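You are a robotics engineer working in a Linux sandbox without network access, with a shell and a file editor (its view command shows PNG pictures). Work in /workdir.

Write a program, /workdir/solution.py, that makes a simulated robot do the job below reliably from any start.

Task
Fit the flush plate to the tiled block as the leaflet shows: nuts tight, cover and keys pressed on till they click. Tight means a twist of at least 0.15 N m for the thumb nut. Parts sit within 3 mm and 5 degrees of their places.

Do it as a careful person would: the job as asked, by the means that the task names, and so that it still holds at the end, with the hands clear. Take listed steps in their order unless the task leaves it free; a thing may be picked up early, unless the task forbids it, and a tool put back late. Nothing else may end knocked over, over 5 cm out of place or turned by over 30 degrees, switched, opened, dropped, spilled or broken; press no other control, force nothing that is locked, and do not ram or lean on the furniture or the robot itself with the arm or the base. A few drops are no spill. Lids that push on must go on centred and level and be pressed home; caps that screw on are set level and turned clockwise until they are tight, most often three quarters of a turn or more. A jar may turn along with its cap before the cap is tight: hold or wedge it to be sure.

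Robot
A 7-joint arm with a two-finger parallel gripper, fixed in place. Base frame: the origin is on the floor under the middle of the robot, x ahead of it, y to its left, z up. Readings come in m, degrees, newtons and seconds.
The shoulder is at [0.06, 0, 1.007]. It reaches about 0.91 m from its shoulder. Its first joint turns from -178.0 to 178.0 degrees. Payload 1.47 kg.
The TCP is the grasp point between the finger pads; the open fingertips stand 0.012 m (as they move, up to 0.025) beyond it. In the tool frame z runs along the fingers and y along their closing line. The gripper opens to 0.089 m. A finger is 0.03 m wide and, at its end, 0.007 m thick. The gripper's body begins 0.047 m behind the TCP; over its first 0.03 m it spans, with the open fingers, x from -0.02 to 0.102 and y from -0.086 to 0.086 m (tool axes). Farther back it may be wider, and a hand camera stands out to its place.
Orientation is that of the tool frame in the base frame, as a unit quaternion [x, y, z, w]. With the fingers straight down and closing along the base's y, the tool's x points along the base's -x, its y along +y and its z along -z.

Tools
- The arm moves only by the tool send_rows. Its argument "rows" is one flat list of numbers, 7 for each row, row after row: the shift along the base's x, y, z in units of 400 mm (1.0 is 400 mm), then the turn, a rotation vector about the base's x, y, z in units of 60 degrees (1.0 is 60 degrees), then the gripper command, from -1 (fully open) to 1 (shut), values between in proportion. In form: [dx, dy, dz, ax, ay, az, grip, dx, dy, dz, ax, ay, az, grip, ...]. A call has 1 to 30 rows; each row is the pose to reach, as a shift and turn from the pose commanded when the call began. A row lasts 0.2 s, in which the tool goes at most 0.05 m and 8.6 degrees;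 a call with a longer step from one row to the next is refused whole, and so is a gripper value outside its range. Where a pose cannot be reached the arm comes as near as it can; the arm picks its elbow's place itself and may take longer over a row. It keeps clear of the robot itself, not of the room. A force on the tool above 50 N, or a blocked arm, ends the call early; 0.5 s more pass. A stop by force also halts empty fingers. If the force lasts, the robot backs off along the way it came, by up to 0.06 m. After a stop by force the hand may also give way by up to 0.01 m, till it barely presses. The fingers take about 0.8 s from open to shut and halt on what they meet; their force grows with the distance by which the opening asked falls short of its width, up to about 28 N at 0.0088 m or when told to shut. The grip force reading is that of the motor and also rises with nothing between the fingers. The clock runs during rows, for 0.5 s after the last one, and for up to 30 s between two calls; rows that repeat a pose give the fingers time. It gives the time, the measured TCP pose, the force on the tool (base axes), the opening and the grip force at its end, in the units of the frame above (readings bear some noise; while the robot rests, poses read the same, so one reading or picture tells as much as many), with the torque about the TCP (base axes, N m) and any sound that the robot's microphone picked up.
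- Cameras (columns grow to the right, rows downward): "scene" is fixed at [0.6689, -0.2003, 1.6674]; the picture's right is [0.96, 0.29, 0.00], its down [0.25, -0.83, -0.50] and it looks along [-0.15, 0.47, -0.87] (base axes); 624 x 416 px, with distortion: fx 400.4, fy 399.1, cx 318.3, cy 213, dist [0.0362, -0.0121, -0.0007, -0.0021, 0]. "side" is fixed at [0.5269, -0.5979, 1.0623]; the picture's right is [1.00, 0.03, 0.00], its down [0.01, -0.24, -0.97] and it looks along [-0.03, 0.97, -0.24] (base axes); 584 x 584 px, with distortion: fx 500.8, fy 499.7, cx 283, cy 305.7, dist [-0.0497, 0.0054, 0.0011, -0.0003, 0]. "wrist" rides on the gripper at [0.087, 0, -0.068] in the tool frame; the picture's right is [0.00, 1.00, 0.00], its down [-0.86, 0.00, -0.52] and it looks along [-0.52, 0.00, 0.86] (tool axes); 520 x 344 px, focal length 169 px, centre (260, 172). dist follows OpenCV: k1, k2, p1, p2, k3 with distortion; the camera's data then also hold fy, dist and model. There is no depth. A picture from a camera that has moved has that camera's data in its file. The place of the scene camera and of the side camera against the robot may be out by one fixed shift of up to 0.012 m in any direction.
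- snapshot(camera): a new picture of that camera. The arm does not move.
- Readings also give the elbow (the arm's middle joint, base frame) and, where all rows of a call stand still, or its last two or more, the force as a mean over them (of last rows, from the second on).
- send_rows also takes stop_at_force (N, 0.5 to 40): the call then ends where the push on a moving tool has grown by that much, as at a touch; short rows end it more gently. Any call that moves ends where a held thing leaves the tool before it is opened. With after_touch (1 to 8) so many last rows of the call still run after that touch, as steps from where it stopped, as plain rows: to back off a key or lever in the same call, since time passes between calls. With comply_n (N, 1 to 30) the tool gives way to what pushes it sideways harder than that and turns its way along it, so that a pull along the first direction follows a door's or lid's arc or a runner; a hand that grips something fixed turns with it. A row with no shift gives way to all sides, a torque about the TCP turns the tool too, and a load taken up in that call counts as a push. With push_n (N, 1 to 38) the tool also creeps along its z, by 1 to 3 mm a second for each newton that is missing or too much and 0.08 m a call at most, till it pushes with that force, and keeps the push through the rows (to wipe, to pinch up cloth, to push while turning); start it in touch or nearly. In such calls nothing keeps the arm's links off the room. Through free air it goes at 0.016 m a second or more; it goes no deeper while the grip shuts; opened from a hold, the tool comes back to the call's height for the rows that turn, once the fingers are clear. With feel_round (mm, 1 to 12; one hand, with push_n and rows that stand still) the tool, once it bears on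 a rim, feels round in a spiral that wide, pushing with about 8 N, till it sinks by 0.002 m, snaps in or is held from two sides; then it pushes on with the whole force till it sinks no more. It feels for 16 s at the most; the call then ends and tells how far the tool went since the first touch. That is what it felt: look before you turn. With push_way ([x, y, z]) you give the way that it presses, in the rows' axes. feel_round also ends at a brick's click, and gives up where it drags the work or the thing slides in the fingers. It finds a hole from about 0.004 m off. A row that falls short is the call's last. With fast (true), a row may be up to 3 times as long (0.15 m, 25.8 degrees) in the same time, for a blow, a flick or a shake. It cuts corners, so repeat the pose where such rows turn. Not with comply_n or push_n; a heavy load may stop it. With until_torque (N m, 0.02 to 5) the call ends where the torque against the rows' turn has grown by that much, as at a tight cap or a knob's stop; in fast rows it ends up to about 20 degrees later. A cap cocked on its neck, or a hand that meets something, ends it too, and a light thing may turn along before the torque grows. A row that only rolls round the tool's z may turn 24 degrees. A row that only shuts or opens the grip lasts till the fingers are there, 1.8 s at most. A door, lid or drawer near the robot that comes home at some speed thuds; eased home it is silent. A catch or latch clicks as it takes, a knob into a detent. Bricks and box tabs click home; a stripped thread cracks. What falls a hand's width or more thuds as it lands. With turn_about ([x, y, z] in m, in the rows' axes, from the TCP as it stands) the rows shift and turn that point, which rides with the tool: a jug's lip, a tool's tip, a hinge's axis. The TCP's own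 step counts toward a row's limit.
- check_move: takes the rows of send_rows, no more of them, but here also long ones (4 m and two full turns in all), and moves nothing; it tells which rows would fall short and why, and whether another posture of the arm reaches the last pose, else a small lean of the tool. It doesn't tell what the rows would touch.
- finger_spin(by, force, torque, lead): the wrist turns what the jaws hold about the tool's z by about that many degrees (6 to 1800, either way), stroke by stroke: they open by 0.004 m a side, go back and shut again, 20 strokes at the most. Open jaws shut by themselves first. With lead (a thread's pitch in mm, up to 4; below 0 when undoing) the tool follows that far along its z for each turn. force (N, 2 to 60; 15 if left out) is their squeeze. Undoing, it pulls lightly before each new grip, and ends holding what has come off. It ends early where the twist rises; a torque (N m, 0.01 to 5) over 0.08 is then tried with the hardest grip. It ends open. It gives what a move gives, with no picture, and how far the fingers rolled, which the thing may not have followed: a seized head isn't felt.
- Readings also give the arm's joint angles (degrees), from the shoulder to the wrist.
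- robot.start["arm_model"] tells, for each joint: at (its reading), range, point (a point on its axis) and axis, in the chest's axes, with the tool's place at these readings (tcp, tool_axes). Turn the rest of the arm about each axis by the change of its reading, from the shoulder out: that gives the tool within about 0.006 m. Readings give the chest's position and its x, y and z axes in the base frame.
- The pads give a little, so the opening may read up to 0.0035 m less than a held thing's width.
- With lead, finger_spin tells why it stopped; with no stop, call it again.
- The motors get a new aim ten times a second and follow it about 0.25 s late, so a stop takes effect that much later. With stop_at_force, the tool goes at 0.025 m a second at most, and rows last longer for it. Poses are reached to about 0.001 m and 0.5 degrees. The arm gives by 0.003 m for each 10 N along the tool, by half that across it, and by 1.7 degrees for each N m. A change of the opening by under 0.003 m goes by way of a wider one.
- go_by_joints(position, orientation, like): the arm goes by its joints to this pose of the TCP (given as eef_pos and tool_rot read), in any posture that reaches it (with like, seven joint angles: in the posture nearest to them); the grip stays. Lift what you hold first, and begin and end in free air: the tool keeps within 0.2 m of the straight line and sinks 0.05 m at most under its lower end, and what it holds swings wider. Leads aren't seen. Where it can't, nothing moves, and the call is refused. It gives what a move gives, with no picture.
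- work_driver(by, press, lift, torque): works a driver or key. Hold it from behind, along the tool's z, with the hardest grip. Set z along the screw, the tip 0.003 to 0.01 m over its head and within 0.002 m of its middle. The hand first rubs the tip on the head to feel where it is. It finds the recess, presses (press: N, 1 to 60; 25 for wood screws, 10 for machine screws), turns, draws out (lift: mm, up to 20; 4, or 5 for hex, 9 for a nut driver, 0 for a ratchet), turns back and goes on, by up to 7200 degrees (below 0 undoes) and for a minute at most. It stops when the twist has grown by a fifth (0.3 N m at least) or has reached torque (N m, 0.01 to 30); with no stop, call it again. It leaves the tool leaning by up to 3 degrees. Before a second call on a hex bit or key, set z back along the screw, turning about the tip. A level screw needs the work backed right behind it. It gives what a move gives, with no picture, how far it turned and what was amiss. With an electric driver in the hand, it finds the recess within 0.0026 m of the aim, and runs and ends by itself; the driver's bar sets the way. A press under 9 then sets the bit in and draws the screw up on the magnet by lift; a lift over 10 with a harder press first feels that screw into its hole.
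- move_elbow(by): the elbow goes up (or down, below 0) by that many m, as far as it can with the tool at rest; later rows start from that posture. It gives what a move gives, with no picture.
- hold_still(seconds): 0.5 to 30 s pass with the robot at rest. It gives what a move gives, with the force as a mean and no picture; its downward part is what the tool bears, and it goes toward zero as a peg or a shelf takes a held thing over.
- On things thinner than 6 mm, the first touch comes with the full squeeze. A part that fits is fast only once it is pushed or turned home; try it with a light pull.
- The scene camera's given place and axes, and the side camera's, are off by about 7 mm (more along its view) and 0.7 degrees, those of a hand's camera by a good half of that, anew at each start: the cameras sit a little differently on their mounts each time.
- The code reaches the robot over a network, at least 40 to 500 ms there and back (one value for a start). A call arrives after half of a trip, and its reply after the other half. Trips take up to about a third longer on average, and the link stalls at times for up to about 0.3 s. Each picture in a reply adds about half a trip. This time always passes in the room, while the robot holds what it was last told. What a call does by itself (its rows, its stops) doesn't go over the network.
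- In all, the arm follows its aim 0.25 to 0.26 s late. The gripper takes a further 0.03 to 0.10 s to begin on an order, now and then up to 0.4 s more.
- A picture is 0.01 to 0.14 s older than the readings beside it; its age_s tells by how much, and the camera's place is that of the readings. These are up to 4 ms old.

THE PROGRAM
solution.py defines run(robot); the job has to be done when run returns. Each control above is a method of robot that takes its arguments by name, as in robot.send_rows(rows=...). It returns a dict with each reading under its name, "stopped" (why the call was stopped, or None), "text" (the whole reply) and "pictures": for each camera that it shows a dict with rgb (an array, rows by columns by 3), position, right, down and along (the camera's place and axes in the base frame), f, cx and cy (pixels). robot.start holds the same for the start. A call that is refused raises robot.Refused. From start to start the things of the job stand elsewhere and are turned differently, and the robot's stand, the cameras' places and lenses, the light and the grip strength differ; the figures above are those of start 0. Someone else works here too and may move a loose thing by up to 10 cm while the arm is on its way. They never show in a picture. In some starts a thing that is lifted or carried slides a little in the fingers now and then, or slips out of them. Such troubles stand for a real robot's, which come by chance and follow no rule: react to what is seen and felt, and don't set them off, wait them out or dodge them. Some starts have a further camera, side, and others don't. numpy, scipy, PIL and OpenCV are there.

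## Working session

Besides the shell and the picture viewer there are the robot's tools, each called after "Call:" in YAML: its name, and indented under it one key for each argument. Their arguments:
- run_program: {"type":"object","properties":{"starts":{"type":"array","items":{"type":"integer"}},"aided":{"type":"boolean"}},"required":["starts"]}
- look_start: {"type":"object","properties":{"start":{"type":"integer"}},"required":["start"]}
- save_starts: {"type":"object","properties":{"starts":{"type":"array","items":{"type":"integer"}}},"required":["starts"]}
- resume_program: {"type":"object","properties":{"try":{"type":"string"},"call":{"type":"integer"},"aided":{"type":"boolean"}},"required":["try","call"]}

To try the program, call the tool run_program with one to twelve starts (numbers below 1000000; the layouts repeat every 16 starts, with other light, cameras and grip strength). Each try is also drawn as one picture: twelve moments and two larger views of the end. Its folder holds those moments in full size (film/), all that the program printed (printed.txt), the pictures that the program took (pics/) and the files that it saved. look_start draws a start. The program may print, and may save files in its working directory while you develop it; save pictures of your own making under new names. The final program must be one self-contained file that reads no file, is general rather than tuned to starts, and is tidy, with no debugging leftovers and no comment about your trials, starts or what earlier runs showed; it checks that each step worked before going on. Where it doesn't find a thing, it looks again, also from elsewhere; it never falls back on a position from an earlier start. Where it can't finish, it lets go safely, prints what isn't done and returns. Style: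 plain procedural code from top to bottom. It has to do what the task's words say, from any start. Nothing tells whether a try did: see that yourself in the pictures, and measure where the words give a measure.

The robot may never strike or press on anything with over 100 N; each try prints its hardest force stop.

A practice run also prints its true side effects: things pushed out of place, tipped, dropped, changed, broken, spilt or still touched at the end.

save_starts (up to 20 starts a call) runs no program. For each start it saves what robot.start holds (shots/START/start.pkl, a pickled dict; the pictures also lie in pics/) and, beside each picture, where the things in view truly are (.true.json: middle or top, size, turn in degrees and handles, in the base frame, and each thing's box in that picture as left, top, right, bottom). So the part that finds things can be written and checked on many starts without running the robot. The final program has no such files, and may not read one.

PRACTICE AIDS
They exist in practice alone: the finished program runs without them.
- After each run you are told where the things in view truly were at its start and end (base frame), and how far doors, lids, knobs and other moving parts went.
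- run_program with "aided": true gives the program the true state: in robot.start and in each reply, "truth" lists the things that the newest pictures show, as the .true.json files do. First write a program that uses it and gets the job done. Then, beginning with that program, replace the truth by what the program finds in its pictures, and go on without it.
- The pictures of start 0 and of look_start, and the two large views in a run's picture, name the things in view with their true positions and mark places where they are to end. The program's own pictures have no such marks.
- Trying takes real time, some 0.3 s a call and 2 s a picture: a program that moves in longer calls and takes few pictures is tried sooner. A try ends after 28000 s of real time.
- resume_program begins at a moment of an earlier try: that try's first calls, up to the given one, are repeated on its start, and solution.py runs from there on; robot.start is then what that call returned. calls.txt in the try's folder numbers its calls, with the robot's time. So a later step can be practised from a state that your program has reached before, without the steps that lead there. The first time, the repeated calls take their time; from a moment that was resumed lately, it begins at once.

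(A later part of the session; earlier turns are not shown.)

```bash
cd /workdir/dev; cat p1_geometry.py p2_models.py
```

```text
"""Fits the flush plate to the tiled block, step by step as the leaflet shows.

Lengths are in mm, angles in degrees, and poses are 4 x 4 matrices. The block's frame has its
origin in the middle of the tiles, x to the right and y to the back. A part's frame has its
origin in the middle of its top face; a rod's lies in its head, with y toward the tip.
"""
import functools
import itertools
import re

import cv2
import numpy as np
from scipy.optimize import linprog
from scipy.spatial.transform import Rotation

state = {}


class Trouble(Exception):
    """A step did not go as planned."""


# ---------------------------------------------------------------- geometry

def pose(x=0.0, y=0.0, z=0.0, yaw=0.0, pitch=0.0, roll=0.0):
    T = np.eye(4)
    T[:3, :3] = Rotation.from_euler("ZYX", [yaw, pitch, roll], degrees=True).as_matrix()
    T[:3, 3] = x, y, z
    return T


def nudge(step):
    """The pose of a small step: three shifts and a rotation vector."""
    T = np.eye(4)
    T[:3, :3] = Rotation.from_rotvec(step[3:6], degrees=True).as_matrix()
    T[:3, 3] = step[:3]
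    return T


def inv(T):
    return np.linalg.inv(T)


def apply(T, points):
    return np.asarray(points, float) @ T[:3, :3].T + T[:3, 3]


def shifted(T, x=0.0, y=0.0, z=0.0):
    """The pose T moved along the base's axes."""
    T = T.copy()
    T[:3, 3] += x, y, z
    return T


def unit(v):
    return v / np.maximum(np.linalg.norm(v, axis=-1, keepdims=True), 1e-9)


def wrap(angle):
    return (angle + 180.0) % 360.0 - 180.0


def heading(v):
    return np.degrees(np.arctan2(v[1], v[0]))


def lean(T):
    """How far the z axis of T is from upright."""
    return np.degrees(np.arccos(np.clip(T[2, 2], -1, 1)))


def gap(A, B):
    """Distance and angle between two poses."""
    turn = Rotation.from_matrix(A[:3, :3].T @ B[:3, :3]).magnitude()
    return np.linalg.norm(A[:3, 3] - B[:3, 3]), np.degrees(turn)


def hand(position, yaw, pitch=0.0, roll=0.0):
    """A tool pose with the fingers down and the camera toward yaw; pitch lifts the camera."""
    return pose(*position, yaw, -pitch, 180.0 + roll)


def hand_angles(T):
    return np.array([heading(T[:, 0]), np.degrees(np.arcsin(np.clip(T[2, 0], -1, 1))), heading((-T[2, 2], -T[2, 1]))])


# ---------------------------------------------------------------- shapes of the things
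# An outline is a list of samples: point, direction, and +1 or -1 where the side to the left of
# the direction (seen from above) is the brighter or the darker one, 0 where either may be.

def line(a, b, sign, spacing=3.0):
    a, b = np.array(a, float), np.array(b, float)
    length = np.linalg.norm(b - a)
    t = np.linspace(1.8, length - 1.8, max(2, int(length / spacing)))[:, None]
    way = np.tile((b - a) / length, (len(t), 1))
    return np.c_[a + t * way, way, np.full(len(t), sign)]


def polygon(corners, z, sign, spacing):
    return np.vstack([line((*corners[i - 1], z), (*corners[i], z), sign, spacing) for i in range(len(corners))])


def rectangle(x0, x1, y0, y1, z, sign, spacing=3.0):
    return polygon([(x0, y0), (x1, y0), (x1, y1), (x0, y1)], z, sign, spacing)


def ring(x, y, z, radius, sign, count=16):
    a = np.arange(count) * 2 * np.pi / count
    return np.c_[x + radius * np.cos(a), y + radius * np.sin(a), np.full(count, z),
                 -np.sin(a), np.cos(a), np.zeros(count), np.full(count, sign)]


def key_outline(half_width, dot):
    return np.vstack([rectangle(-half_width, half_width, -31.5, 31.5, 0, 0), ring(0, 0, 0, dot, -1, 32)])


def cylinder(axis, *sections):
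    """Points round a body of revolution; each section is a place on the axis and a radius."""
    circles = [ring(0, 0, place, radius, 0, 24)[:, :3] for place, radius in sections]
    return np.roll(np.vstack(circles), axis + 1, axis=1)


ROD = [cylinder(1, (-7, 5.8), (-5.8, 7), (7, 7)), cylinder(1, (7, 3), (31, 3), (35, 1.8))]
NUT = [cylinder(2, (-11, 12), (0, 12))]
OUTLINES = {
    "block": np.vstack([rectangle(-67.5, 67.5, -51.5, 51.5, 0, -1, 5), rectangle(-130, 130, -97, 97, 0, 0, 10)]
                       + [ring(x, -85, 0, 5.9, 0) for x in (-26, 26)]
                       + [rectangle(x - 7, x + 7, -17, -11, -26, 1, 2) for x in (-26, 26)]),
    "rocker": np.vstack([rectangle(-8, 8, -29.5, 29.5, 0, 1, 2.5), ring(0, -10.5, 0, 5, -1, 24)]),
    "guide plate": np.vstack([rectangle(-67, 67, -51, 51, 0, 1, 5)] + [ring(x, 0, 0, 3.5, -1) for x in (-26, 26)]),
    "frame": np.vstack([rectangle(-105.6, 105.6, -68, 68, 0, 0, 7), line((58, 36, 0), (58, -36, 0), 0, 5),
                        line((-58, -36, 0), (-58, 36, 0), 0, 5)] + [ring(x, 0, 0, 3.5, -1) for x in (-82, 82)]),
    "nut": np.vstack([ring(0, 0, 0, 12, 0, 32), ring(0, 0, 0, 3.2, -1)]),
    "cover": np.vstack([rectangle(-110.2, 110.2, -72.5, 72.5, 0, 1, 8), rectangle(-55.3, -2.7, -32.6, 32.6, 0, -1, 5),
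                        rectangle(8.9, 47.5, -32.6, 32.6, 0, -1, 5)]),
    "large key": key_outline(24.9, 10.1),
    "small key": key_outline(17.9, 7.25),
    "board": rectangle(-131, 131, -138.5, 138.5, 0, -1, 8),
    "holder": np.vstack([rectangle(-33, 33, -11, 11, 0, 0)] + [ring(x, 0, 0, 4, -1) for x in (-20, 20)]),
}

# How high a thing's origin is over what it lies on, and after which turn it looks the same.
HEIGHTS = {"board": 9, "holder": 30, "cover": 23.8, "frame": 4, "guide plate": 4.8, "rocker": 16, "nut": 11,
           "red rod": 7, "blue rod": 7, "large key": 16, "small key": 16}
SYMMETRY = {"rocker": 360, "guide plate": 180, "frame": 180, "nut": 1, "red rod": 360, "blue rod": 360, "cover": 360,
            "large key": 180, "small key": 180, "board": 180, "holder": 180}
# The room that a thing takes up, as boxes: from and to in x, in y and in z.
BOXES = {
    "block": [(-130, -62, -97, 97, -46, 0), (62, 130, -97, 97, -46, 0), (-62, 62, -97, -46, -46, 0),
              (-62, 62, 46, 97, -46, 0), (-62, 62, -46, 46, -46, -26), (-41, 41, 20, 40, -46, -10),
              (-85, -79, -3, 3, 0, 13), (79, 85, -3, 3, 0, 13)],
    "board": [(-135, 135, -142.5, 142.5, -9, -3.2), (-135, -131, -142.5, 142.5, -9, 0), (131, 135, -142.5, 142.5, -9, 0),
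              (-135, 135, -142.5, -138.5, -9, 0), (-135, 135, 138.5, 142.5, -9, 0)],
    "holder": [(-33, 33, -11, 11, -30, 0)],
    "rocker": [(-8, 8, -29.5, 29.5, -16, 0), (-15, 15, 16.5, 22.5, -11, -5)],
    "guide plate": [(-67, 67, -51, 51, -4.8, 0), (-5, 5, -20, 20, 0, 11)],
    "frame": [(-105.6, -58, -68, 68, -4, 0), (58, 105.6, -68, 68, -4, 0), (-58, 58, -68, -42, -4, 0), (-58, 58, 42, 68, -4, 0),
              (-50, 50, -55, -43, 0, 11), (-50, 50, 43, 55, 0, 11)],
    "nut": [(-11, 11, -11, 11, -11, 0)],
    "red rod": [(-7, 7, -7, 7, -7, 7), (-3, 3, 7, 35, -3, 3)],
    "cover": [(-110, -55, -72.5, 72.5, -23.8, 0), (47, 110, -72.5, 72.5, -23.8, 0), (-2.8, 9, -33, 33, -23.8, 0),
              (-55, 47, -72.5, -32.5, -23.8, 0), (-55, 47, 32.5, 72.5, -23.8, 0)],
    "large key": [(-25.5, 25.5, -32, 32, -16, 0)],
    "small key": [(-18.5, 18.5, -32, 32, -16, 0)],
}
BOXES["blue rod"] = BOXES["red rod"]
# Weights of red, green and blue that bring out a coloured thing.
TINTS = {"red rod": (600, -810, 0), "blue rod": (-477, -477, 900), "board": (-1000, 1000, 0)}
HOLES = {"holder": 20, "guide plate": 26}  # how far from their middles the holes for the rods are
CLICKING = ("cover", "large key", "small key")
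LARGE = ("holder", "cover", "frame", "guide plate")

# The leaflet's steps, each with the part's place from left to right on the block.
STEPS = [("rocker", -26), ("rocker", 26), ("guide plate", 0), ("frame", 0), ("nut", -82), ("nut", 82),
         ("red rod", -26), ("blue rod", 26), ("cover", 0), ("large key", -29), ("small key", 28.2)]
# What each part is lined up with, and its y and z when fitted.
SEATS = {"rocker": ("block", 10.5, -10), "guide plate": ("block", 0, -0.2), "frame": ("block", 0, 4), "nut": ("block", 0, 15),
         "red rod": ("guide plate", 0, 7), "blue rod": ("guide plate", 0, 7), "cover": ("frame", 0, 23.8),
         "large key": ("cover", 0, 30), "small key": ("cover", 0, 30)}
# How high over its goal a part may first touch, and from how high it is surely on its way in.
ENTRIES = {"rocker": (16, 5), "guide plate": (5, 2), "frame": (13, 2.5), "nut": (3, 1.2), "cover": (15, 2),
           "large key": (10, 2.5), "small key": (10, 2.5)}
# Places in the block's frame to look down on: a first round, and a second if something is missing.
SURVEYS = ([(-300, -110), (-60, -150), (160, -90), (420, -110)],
           [(480, 20), (300, -190), (150, 40), (0, -20), (-150, 20), (-200, -190), (-420, -60)])
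NUT_TORQUE = 0.25
TABLE_HEIGHT = 740.0
BLOCK_HEIGHT = 46.0
BOARD_HEIGHT = 5.8
```

```bash
cd /workdir/dev; cat p3_vision.py p4_motion.py p5_find.py
```

```text
# ---------------------------------------------------------------- pictures

MOUNT = np.array([[0, -0.8559, -0.5171, 86.6], [1, 0, 0, 0], [0, -0.5171, 0.8559, -67.8], [0, 0, 0, 1.0]])


def finger_length(opening):
    """How far the fingertips stand beyond the TCP."""
    return np.sqrt(55.0 ** 2 - (opening / 2 - 9.0) ** 2) - 30.0


def make_view(picture, opening=None):
    """A picture with its camera's data; for the wrist camera, give the fingers' opening."""
    camera = np.eye(4)
    camera[:3] = np.c_[picture["right"], picture["down"], picture["along"], 1000 * np.array(picture["position"])]
    view = {"rgb": picture["rgb"].astype(np.float32), "camera": camera, "dist": picture.get("dist"),
            "focal": np.array([picture["f"], picture.get("fy", picture["f"])]),
            "centre": np.array([picture["cx"], picture["cy"]]) - 0.5,
            "free": np.ones(picture["rgb"].shape[:2], np.uint8)}
    if opening is not None:
        view["tool"] = camera @ inv(MOUNT)
        view["camera"] = view["tool"] @ state["mount"]
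        mask_hand(view, opening)
    view["free"] = cv2.erode(view["free"], np.ones((5, 5), np.uint8), borderValue=0)
    return view


def mask_hand(view, opening):
    tip = finger_length(opening)
    pieces = [[(x, side * (opening / 2 + y), tip - s) for x in (-15.5, 15.5) for y, s in profile]
              for side in (-1, 1)
              for profile in (((0, 0), (8, 0), (0, 40), (13, 40)), ((0, 40), (20, 40), (36, 58), (36, 70), (0, 70)))]
    pieces.append([(x, y, z) for x in (-30, 28) for y in (-90, 90) for z in (-43, -60)])
    margin = 0 if state["calibrated"] else 18
    for piece in pieces:
        hull = cv2.convexHull(project(view, apply(view["tool"], piece)).round().astype(np.int32))
        cv2.fillConvexPoly(view["free"], hull, 0)
        cv2.polylines(view["free"], [hull], True, 0, margin + 1)


def project(view, points):
    local = apply(inv(view["camera"]), points)
    ahead = local[..., 2:] > 5
    xy = np.clip(local[..., :2] / np.where(ahead, local[..., 2:], 1), -20, 20)
    if view["dist"] is not None:
        k1, k2, p1, p2, k3 = view["dist"]
        x, y = xy[..., 0], xy[..., 1]
        r2 = np.minimum(x * x + y * y, 1.5)
        gain = 1 + k1 * r2 + k2 * r2 ** 2 + k3 * r2 ** 3
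        xy = np.stack([x * gain + 2 * p1 * x * y + p2 * (r2 + 2 * x * x),
                       y * gain + p1 * (r2 + 2 * y * y) + 2 * p2 * x * y], -1)
    return np.where(ahead, view["centre"] + view["focal"] * xy, -1000.0)


def sample(image, pixels, how=cv2.INTER_CUBIC):
    """The image's values at an array of pixel positions; zero outside it."""
    grid = pixels.reshape(len(pixels), -1, 2).astype(np.float32)
    return cv2.remap(image, grid, None, how).reshape(pixels.shape[:-1] + image.shape[2:])


def visible(view, pixels):
    return sample(view["free"], pixels, cv2.INTER_NEAREST) > 0


def flatten(view, plane, reach, step):
    """The picture as seen from straight above a plane, with its points and what is visible."""
    xs, ys = (np.arange(-r, r + step / 2, step) for r in reach)
    points = np.stack(np.broadcast_arrays(xs[None], ys[:, None], 0.0), -1)
    pixels = project(view, apply(plane, points))
    return sample(view["rgb"], pixels), points, visible(view, pixels)


def correlate(image, kernel):
    return cv2.filter2D(np.ascontiguousarray(image, np.float32), -1, np.ascontiguousarray(kernel, np.float32),
                        borderType=cv2.BORDER_CONSTANT)


def best_poses(scores, plane, points, count, apart):
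    """The highest scores that lie that far apart, with their poses; scores has a map for each angle."""
    best, found = np.max(list(scores.values()), 0), []
    for _ in range(count):
        at = np.unravel_index(best.argmax(), best.shape)
        found.append((best[at], plane @ pose(*points[at], max(scores, key=lambda angle: scores[angle][at]))))
        best[np.linalg.norm(points - points[at], axis=2) < apart] = -1
    return found


def search_outline(view, outline, plane, reach, step, angles, count):
    """The poses in a plane where an outline best follows the picture's edges, with their scores."""
    flat, points, seen = flatten(view, plane, reach, step)
    flat = cv2.GaussianBlur(np.log(np.maximum(flat, 0) + 20), (0, 0), 1.0)
    slope = cv2.Sobel(flat, cv2.CV_32F, 1, 0) + 1j * cv2.Sobel(flat, cv2.CV_32F, 0, 1)
    field = (slope ** 2).mean(2)
    field = field / (abs(field) + 0.04) * cv2.erode(seen.astype(np.uint8), np.ones((5, 5), np.uint8))
    half = int(np.linalg.norm(outline[:, :2], axis=1).max() / step) + 2
    scores = {}
    for angle in angles:
        turn = np.exp(1j * np.radians(angle))
        at = (outline[:, 0] + 1j * outline[:, 1]) * turn / step
        kernel = np.zeros((2 * half + 1, 2 * half + 1), np.complex64)
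        np.add.at(kernel, (half + at.imag.round().astype(int), half + at.real.round().astype(int)),
                  -((outline[:, 3] + 1j * outline[:, 4]) * turn) ** 2 / len(outline))
        scores[angle] = correlate(field.real, kernel.real) + correlate(field.imag, kernel.imag)
    return best_poses(scores, plane, points, count, 12 + step)


def find_edges(view, T, outline, radius):
    """For each sample, the picture's edge within radius pixels: found?, where, and its normal."""
    pixels = project(view, apply(T, outline[:, :3]))
    along = unit(project(view, apply(T, outline[:, :3] + 0.1 * outline[:, 3:6])) - pixels)
    normal = np.c_[-along[:, 1], along[:, 0]]
    offsets = np.arange(-radius - 1.5, radius + 1.6, 0.25)
    grid = (pixels[:, None, None] + offsets[:, None, None] * normal[:, None, None]
            + np.array([-0.8, 0, 0.8])[:, None] * along[:, None, None])
    profile = cv2.GaussianBlur(sample(view["rgb"], grid).mean(2), (11, 1), 2.0)
    slope = 4 * np.gradient(profile, axis=1)
    strength = np.where(outline[:, 6:] == 0, np.linalg.norm(slope, axis=2) / 1.7, -outline[:, 6:] * slope.mean(2))
    peaks = np.zeros(strength.shape, bool)
    peaks[:, 5:-5] = (strength[:, 5:-5] >= strength[:, 4:-6]) & (strength[:, 5:-5] >= strength[:, 6:-4])
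    best = (peaks * strength / (1 + 0.5 * (offsets / radius) ** 2)).argmax(1).clip(1, len(offsets) - 2)
    rows = np.arange(len(outline))
    before, at, after = (strength[rows, best + k] for k in (-1, 0, 1))
    shift = offsets[best] + 0.125 * (before - after) / np.minimum(before - 2 * at + after, -1e-6)
    seen = visible(view, pixels)
    return seen, seen & peaks[rows, best] & (at > 2.5), pixels + shift[:, None] * normal, normal


def fit_outline(views, outline, start, slack, radii=(4, 2.5, 1.5, 1.5), axes=None, mount=0):
    """Fits a pose to the edges in the views; gives it and the share of the outline that matches.

    slack tells how far the pose may be from start along and about the given axes. With mount,
    the wrist camera's seat on the hand is fitted too. outline may depend on the view and pose.
    """
    axes = start if axes is None else axes
    spread = np.r_[slack, 0.3, [5 * mount] * 3, [0.5 * mount] * 3]
    free = np.flatnonzero(spread)
    x = np.zeros(13)
    seat = state["mount"]

    def place(x):
        if mount:
            for view in views:
                view["camera"] = view["tool"] @ seat @ nudge(x[7:])
        return axes @ nudge(x) @ inv(axes) @ start

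    def misfit(x):
        T = place(x)
        return np.concatenate([((project(view, apply(T, edge[:, :3])) - pixels) * normal).sum(1) + x[6] * edge[:, 6]
                               for view, edge, pixels, normal in matches])

    for radius in radii:
        T, matches, shown, total = place(x), [], 0, 0
        for view in views:
            edge = outline(view, T) if callable(outline) else outline
            if len(edge):
                seen, ok, pixels, normal = find_edges(view, T, edge, radius)
                matches.append((view, edge[ok], pixels[ok], normal[ok]))
                shown, total = shown + seen.sum(), total + len(edge)
        if sum(len(match[1]) for match in matches) < 8:
            return start, 0.0
        error = misfit(x)
        slope = np.stack([(misfit(x + 0.01 * np.eye(13)[i]) - error) / 0.01 for i in free], 1)
        step = np.zeros(len(free))
        for scale in np.geomspace(radius, max(0.3, radius / 5), 6):
            weight = 1 / (1 + ((error + slope @ step) / scale) ** 2) / (2 * scale) ** 2
            step = -np.linalg.solve(slope.T * weight @ slope + np.diag(spread[free] ** -2.0),
                                    slope.T * weight @ error + x[free] / spread[free] ** 2)
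        x[free] += step
    if mount:
        state["mount"] = seat @ nudge(x[7:])
    return place(x), (abs(misfit(x)) < 0.7).sum() / max(shown, 0.35 * total)


def silhouette(view, T, solids, sign):
    """The outline of convex solids as this view shows them."""
    hulls, samples = [], []
    for points in solids:
        pixels = project(view, apply(T, points)).astype(np.float32)
        order = cv2.convexHull(pixels, clockwise=True, returnPoints=False).ravel()
        hulls.append(pixels[order])
        for a, b in zip(points[order], np.roll(points[order], -1, 0)):
            count = max(1, int(np.linalg.norm(b - a) / 2))
            samples += [(*(a + (b - a) * (k + 0.5) / count), *unit(b - a), sign, len(hulls)) for k in range(count)]
    samples = np.array(samples)
    bare = [all(cv2.pointPolygonTest(hull, tuple(pixel), True) < -0.5 for i, hull in enumerate(hulls, 1) if i != own)
            for pixel, own in zip(project(view, apply(T, samples[:, :3])).tolist(), samples[:, 7])]
    return samples[bare, :7]


def disc(size):
    return cv2.getStructuringElement(cv2.MORPH_ELLIPSE, (size, size))


def tinted(view, kind):
    """For a coloured thing, the view with only that colour left bright."""
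    if kind not in TINTS:
        return view
    if kind not in view:
        rgb = view["rgb"] * (state["grey"].mean() / state["grey"]).astype(np.float32)
        tint = np.clip(rgb @ np.float32(TINTS[kind]) / (rgb.sum(2) + 20), 0, 70)
        view[kind] = np.dstack([cv2.morphologyEx(tint, cv2.MORPH_CLOSE, disc(5))] * 3)
    return dict(view, rgb=view[kind])


def in_sight(eye, points, kind):
    """Which points of a thing of this kind are not hidden from the eye by a larger thing."""
    larger = [(state["block"], "block")] + [(T, other) for other in LARGE if other != kind for T in poses_of(other)]
    clear = np.ones(len(points), bool)
    for T, other in larger:
        start, end = apply(inv(T), points), apply(inv(T), eye)
        for x0, x1, y0, y1, _, top in BOXES[other]:
            x, y, _ = (start + (end - start) * (top - start[:, 2:]) / (end[2] - start[:, 2:])).T
            clear &= ~((start[:, 2] < top - 2) & (x0 < x) & (x < x1) & (y0 < y) & (y < y1))
    return clear


def overlap(view, kind, T):
    """How well a rod at T and the patch of its colour in the view cover each other."""
    colour = (tinted(view, kind)["rgb"][..., 0] > 20).astype(np.uint8) & view["free"]
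    points = apply(T, surface(kind))
    pixels = project(view, points)
    seen = visible(view, pixels) & in_sight(view["camera"][:3, 3], points, kind)
    shape = np.zeros_like(colour)
    for solid in ROD:
        cv2.fillConvexPoly(shape, cv2.convexHull((16 * project(view, apply(T, solid))).astype(np.int32)), 1, shift=4)
    on, near = ((cv2.dilate(shape, np.ones((size, size), np.uint8)) & colour).sum() for size in (3, 25))
    covered = sample(cv2.dilate(colour, disc(3)), pixels, cv2.INTER_NEAREST)[seen].sum()
    return covered / max(seen.sum(), 0.2 * len(seen)) * on / max(near, 1)


def fit_thing(views, kind, start, slack, radii=(4, 2.5, 1.5, 1.5), axes=None):
    """Fits a thing's pose to the views; gives it and how well it matches, from 0 to 1."""
    def outline(view, T):
        if kind == "nut":
            edge = np.vstack([silhouette(view, T, NUT, -1), ring(0, 0, 0, 3.2, 0)])
        else:
            edge = silhouette(view, T, ROD, 1) if kind.endswith("rod") else OUTLINES[kind]
        return edge[in_sight(view["camera"][:3, 3], apply(T, edge[:, :3]), kind)]

    if not kind.endswith("rod"):
        return fit_outline(views, outline, start, slack, radii, axes)
    T, _ = fit_outline([tinted(view, kind) for view in views], outline, start, slack, radii, axes)
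    T = pose(*T[:3, 3], heading(T[:, 1]) - 90, 0, np.degrees(np.arcsin(np.clip(T[2, 1], -1, 1))))
    return T, min(overlap(view, kind, T) for view in views)


def colour_at(view, T, points):
    """The median colour at those of the points that are in sight."""
    pixels = project(view, apply(T, points))
    if len(points) == 0 or not visible(view, pixels).any():
        return np.full(3, np.nan)
    return np.median(sample(view["rgb"], pixels)[visible(view, pixels)], 0) + 1


# ---------------------------------------------------------------- moving the arm

SHOULDER = np.array([60.0, 0.0, 1007.0])
WRIST = (76.0, 247.0)  # how far the wrist is beside the tool's axis and behind the TCP
LONGEST_STRETCH = 642.0
FULL_OPENING = 89.0


def listen(reply):
    """Keeps track of the snaps and pops of the parts that click on."""
    state["sounds"] += re.findall("snap|click|pop|crack", str(reply.get("heard")))


def note(reply, asked=None):
    """Keeps the readings of a reply, and an estimate of the pose that the arm is told to hold."""
    tool = np.eye(4)
    tool[:3, :3] = Rotation.from_quat(reply["tool_rot"]).as_matrix()
    tool[:3, 3] = 1000 * np.array(reply["eef_pos"]) + np.mean(state["offsets"], 0)
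    force = np.array(reply.get("mean force", reply["force"]), float)
    aim = tool.copy()
    if np.linalg.norm(force) > 3:
        aim[:3, 3] -= 0.15 * (force + tool[:3, 2] * (force @ tool[:3, 2]))
    if asked is not None and gap(asked, aim)[0] < 2 and gap(asked, aim)[1] < 0.6:
        aim = shifted(asked, *(0.4 * (aim[:3, 3] - asked[:3, 3])))
    listen(reply)
    state.update(reply=reply, tool=tool, aim=aim, force=force, opening=1000 * reply["width"])
    return reply


def rows_for(path):
    grip = float(np.clip(1 - 2 * state["grip"] / FULL_OPENING, -1, 1))
    aim = state["aim"]
    return [float(value) for T in path
            for value in (*(T[:3, 3] - aim[:3, 3]) / 400,
                          *Rotation.from_matrix(T[:3, :3] @ aim[:3, :3].T).as_rotvec(degrees=True) / 60, grip)]


def send(path, **options):
    return note(state["robot"].send_rows(rows=rows_for(path), **options), path[-1])


def azimuth(position):
    return heading(np.asarray(position)[:2] - SHOULDER[:2])


def path_through(waypoints, stride=45.0, turn=8.0, start=None):
    """Small steps through the waypoints. The camera never swings past the side facing the robot."""
    path, here = [], state["aim"] if start is None else start
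    for there in waypoints:
        a, b = hand_angles(here), hand_angles(there)
        outward = azimuth(here[:3, 3]), azimuth(there[:3, 3])
        direct = wrap(b[0] - a[0])
        around = wrap(b[0] - outward[1]) - wrap(a[0] - outward[0]) + wrap(outward[1] - outward[0])
        change = np.array([direct if abs(direct) < 20 else around, b[1] - a[1], b[2] - a[2]])
        angle = np.hypot(abs(change[0]) + abs(change[2]), change[1])
        count = max(1, int(np.ceil(max(gap(here, there)[0] / stride, angle / turn))))
        for t in np.arange(1, count + 1) / count:
            path.append(hand(here[:3, 3] + t * (there[:3, 3] - here[:3, 3]), *(a + t * change)))
        here = there
    return path


def go(*waypoints, within=12.0, stride=45.0):
    """Moves through free air to the last waypoint, and corrects till the tool is that close to it."""
    path = path_through(waypoints, stride)
    for first in range(0, len(path), 30):
        rows = path[first:first + 30]
        reply = send(rows)
        distance, angle = gap(state["tool"], rows[-1])
        if reply["stopped"] or distance > 15 or angle > 4:
            raise Trouble("the arm did not get where it was sent (%s)" % (reply["stopped"] or "out of reach"))
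    for _ in range(4):
        if gap(state["tool"], path[-1])[0] > within:
            send([shifted(path[-1], *(state["aim"][:3, 3] - state["tool"][:3, 3]))])


def feel_to(T, force, **options):
    """Moves in short steps toward T; tells whether a touch of that force ended the move."""
    return bool(send(path_through([T], 4.0)[:30], stop_at_force=force, **options)["stopped"])


def set_opening(opening):
    state["grip"] = opening
    send([state["aim"]])


def snapshot():
    """A wrist picture. Its camera data also tell the steady offset of the readings from it."""
    reply = state["robot"].snapshot(camera="wrist")
    listen(reply)
    view = make_view(reply["pictures"]["wrist"], state["opening"])
    state["offsets"].append(view["tool"][:3, 3] - 1000 * np.array(state["reply"]["eef_pos"]))
    return view


def camera_on(target, distance, yaw, pitch):
    """The tool pose at which the wrist camera looks at target from that distance."""
    T = hand((0, 0, 0), yaw, pitch)
    return shifted(T, *(np.asarray(target)[:3] - apply(T @ MOUNT, (0, 0, distance))))


def arm_at(joints):
    """The tool's pose at these joint angles, with a point on each joint's axis and the axis."""
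    model = state["arm"]
    T, points, axes = state["chest"], [], []
    for angle, at, point, axis in zip(joints, model["at"], 1000 * np.array(model["point"]), np.array(model["axis"])):
        points.append(apply(T, point))
        axes.append(T[:3, :3] @ axis)
        turn = np.eye(4)
        turn[:3, :3] = cv2.Rodrigues(np.radians(angle - at) * axis)[0]
        turn[:3, 3] = point - turn[:3, :3] @ point
        T = T @ turn
    tool = np.eye(4)
    tool[:3] = np.c_[np.array(model["tool_axes"]).T, 1000 * np.array(model["tcp"])]
    return T @ tool, np.array(points), np.array(axes)


def solve_joints(T, joints):
    """Joint angles near the given ones that reach T with the third joint kept, or None."""
    moving = [0, 1, 3, 4, 5, 6]
    for _ in range(20):
        tool, points, axes = arm_at(joints)
        error = np.r_[(T[:3, 3] - tool[:3, 3]) / 300, cv2.Rodrigues(T[:3, :3] @ tool[:3, :3].T)[0].ravel()]
        if np.linalg.norm(error) < 0.004:
            return joints
        slope = np.c_[np.cross(axes, tool[:3, 3] - points) / 300, axes][moving].T
        step = np.degrees(np.linalg.solve(slope.T @ slope + 1e-3 * np.eye(6), slope.T @ error))
        joints[moving] += step * min(1, 25 / abs(step).max())
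    return None


def stretch(T):
    """How far the wrist is from the shoulder, at the least, with the tool at T."""
    x, y, z = apply(inv(T), SHOULDER)
    return np.hypot(np.hypot(x, y) - WRIST[0], z + WRIST[1])


def within_reach(T):
    """The pose T, drawn toward the robot as far as needed to keep the arm from being stretched."""
    for _ in range(3):
        T = shifted(T, *(min(LONGEST_STRETCH - stretch(T), 0) * unit(T[:2, 3] - SHOULDER[:2])))
    return T


def posture_for(T):
    """Joint angles with the elbow up and the wrist unwound that reach T with room to spare, or None."""
    outward = azimuth(T[:3, 3])
    low, high = np.array(state["arm"]["range"]).T
    for bend in (50.0, -40.0) if stretch(T) < LONGEST_STRETCH else ():
        joints = solve_joints(T, np.array([outward, 25, 0, 110, 0, bend, -wrap(hand_angles(T)[0] - outward)]))
        if joints is not None and (joints > low + 15).all() and (joints < high - 15).all() and abs(joints[4]) < 80:
            wrist = arm_at(joints)[1][5]
            if 190 < np.linalg.norm(wrist - SHOULDER) < LONGEST_STRETCH and wrist[2] > TABLE_HEIGHT + 85:
                return joints
    return None


def pose_over(target, distance):
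    """A pose within reach from which the wrist camera looks down on target."""
    for pitch, outward in itertools.product((31, 15, 0, 45, -15), (0, -60, 60, -120)):
        T = camera_on(target, distance, azimuth(target), pitch)
        T = shifted(T, *(outward * unit(target[:2] - SHOULDER[:2])), target[2] + distance - (T @ MOUNT)[2, 3])
        if posture_for(T) is not None:
            return T
    raise Trouble("a place is out of the camera's reach")


def go_by_joints(T, like):
    """Goes to T in a posture like the given one; by rows, with the elbow raised, if that is refused."""
    position = (T[:3, 3] - np.mean(state["offsets"], 0)) / 1000
    try:
        reply = note(state["robot"].go_by_joints(position=position.tolist(), like=[float(angle) for angle in like],
                                                 orientation=Rotation.from_matrix(T[:3, :3]).as_quat().tolist()), T)
    except state["robot"].Refused:
        trace("BY ROWS")
        if abs(like[2] - state["reply"]["joint angles"][2]) > 20:
            note(state["robot"].move_elbow(by=0.2))
        return go(T, within=1.5)
    if reply["stopped"]:
        raise Trouble("the arm was stopped (%s)" % reply["stopped"])


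def go_upright(T):
    """Goes by the joints to a pose high over the table, in the posture with the elbow up."""
    like = posture_for(T)
    go_by_joints(T, state["reply"]["joint angles"] if like is None else like)


def go_exactly(T):
    """A last short move through free air, which the joints make more exactly than rows do."""
    if gap(state["tool"], T)[1] > 5:
        go(T)
    for _ in range(2):
        go_by_joints(T, state["reply"]["joint angles"])
        miss = (state["tool"] - T)[:3, 3]
        if np.linalg.norm(miss[:2]) < 0.4:
            break
        T = shifted(T, *(-0.7 * miss[:2]))


def push(force, seconds=1.0, **options):
    """Presses straight down with that force."""
    send([state["aim"]] * round(5 * seconds), push_n=force, push_way=[0, 0, -1], **options)


# ---------------------------------------------------------------- finding the block and the parts

def block_candidates(view, plane, reach, step):
    top = OUTLINES["block"][OUTLINES["block"][:, 2] == 0]
    return search_outline(view, top, plane, reach, step, range(0, 180, 3), 3)


def confirm_block(guess):
    """Looks down on a likely place of the block; gives its pose and the view if it is there."""
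    go_upright(pose_over(guess[:3, 3], 270))
    view = snapshot()
    for _, T in block_candidates(view, pose(*guess[:3, 3]), (260, 260), 2.5):
        for turned in (T, T @ pose(yaw=180)):
            T, quality = fit_outline([view], OUTLINES["block"], turned, (8, 8, 8, 0, 0, 3), (5, 3, 2, 1.5))
            red, blue = (colour_at(view, T, ring(x, -85, 0, 2, 0)[:, :3]) for x in (-26, 26))
            if quality > 0.45 and red[0] / red[2] > 1.8 * blue[0] / blue[2]:
                return T, view
    return None


def find_block():
    """Tries the places that the first pictures suggest, then looks all round the robot."""
    plane = pose(350, 0, TABLE_HEIGHT + BLOCK_HEIGHT)
    views = [make_view(picture, state["opening"] if name == "wrist" else None)
             for name, picture in state["robot"].start["pictures"].items()]
    for direction in (None, 0, 50, -50, 100, -100):
        if direction is not None:
            go_upright(pose_over(apply(pose(*SHOULDER, direction), (500, 0, -250)), 400))
            views = [snapshot()]
        guesses = sorted((found for view in views for found in block_candidates(view, plane, (700, 900), 4)),
                         key=lambda found: -found[0])
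        for _, guess in [g for g in guesses if 250 < np.linalg.norm(g[1][:2, 3] - SHOULDER[:2]) < 760][:2]:
            found = confirm_block(guess)
            if found:
                return found
    raise Trouble("the tiled block was not found")


def measure_block():
    """Finds the block, and from several views of it the wrist camera's true seat on the hand."""
    block, first = find_block()
    outward = azimuth(block[:3, 3])
    views = [first]
    for x, distance, yaw, pitch in ((-70, 160, 0, 18), (70, 160, 0, 18), (0, 160, -75, 0), (0, 170, 0, -12), (0, 160, 75, 0)):
        go(camera_on(apply(block, (x, -10, 0)), distance, outward + yaw, pitch))
        views.append(snapshot())
    block, quality = fit_outline(views, OUTLINES["block"], block, (8, 8, 8, 0, 0, 3), (10, 8, 6, 4, 3, 2, 1.5, 1.5), mount=1)
    if quality < 0.55:
        raise Trouble("the views of the block do not agree")
    grey = np.mean([colour_at(view, block, rectangle(-110, 110, -68, 75, 0, 0, 10)[:, :3]) for view in views], 0)
    state.update(block=block, calibrated=True, table=block[2, 3] - BLOCK_HEIGHT, grey=grey)
    return quality
```

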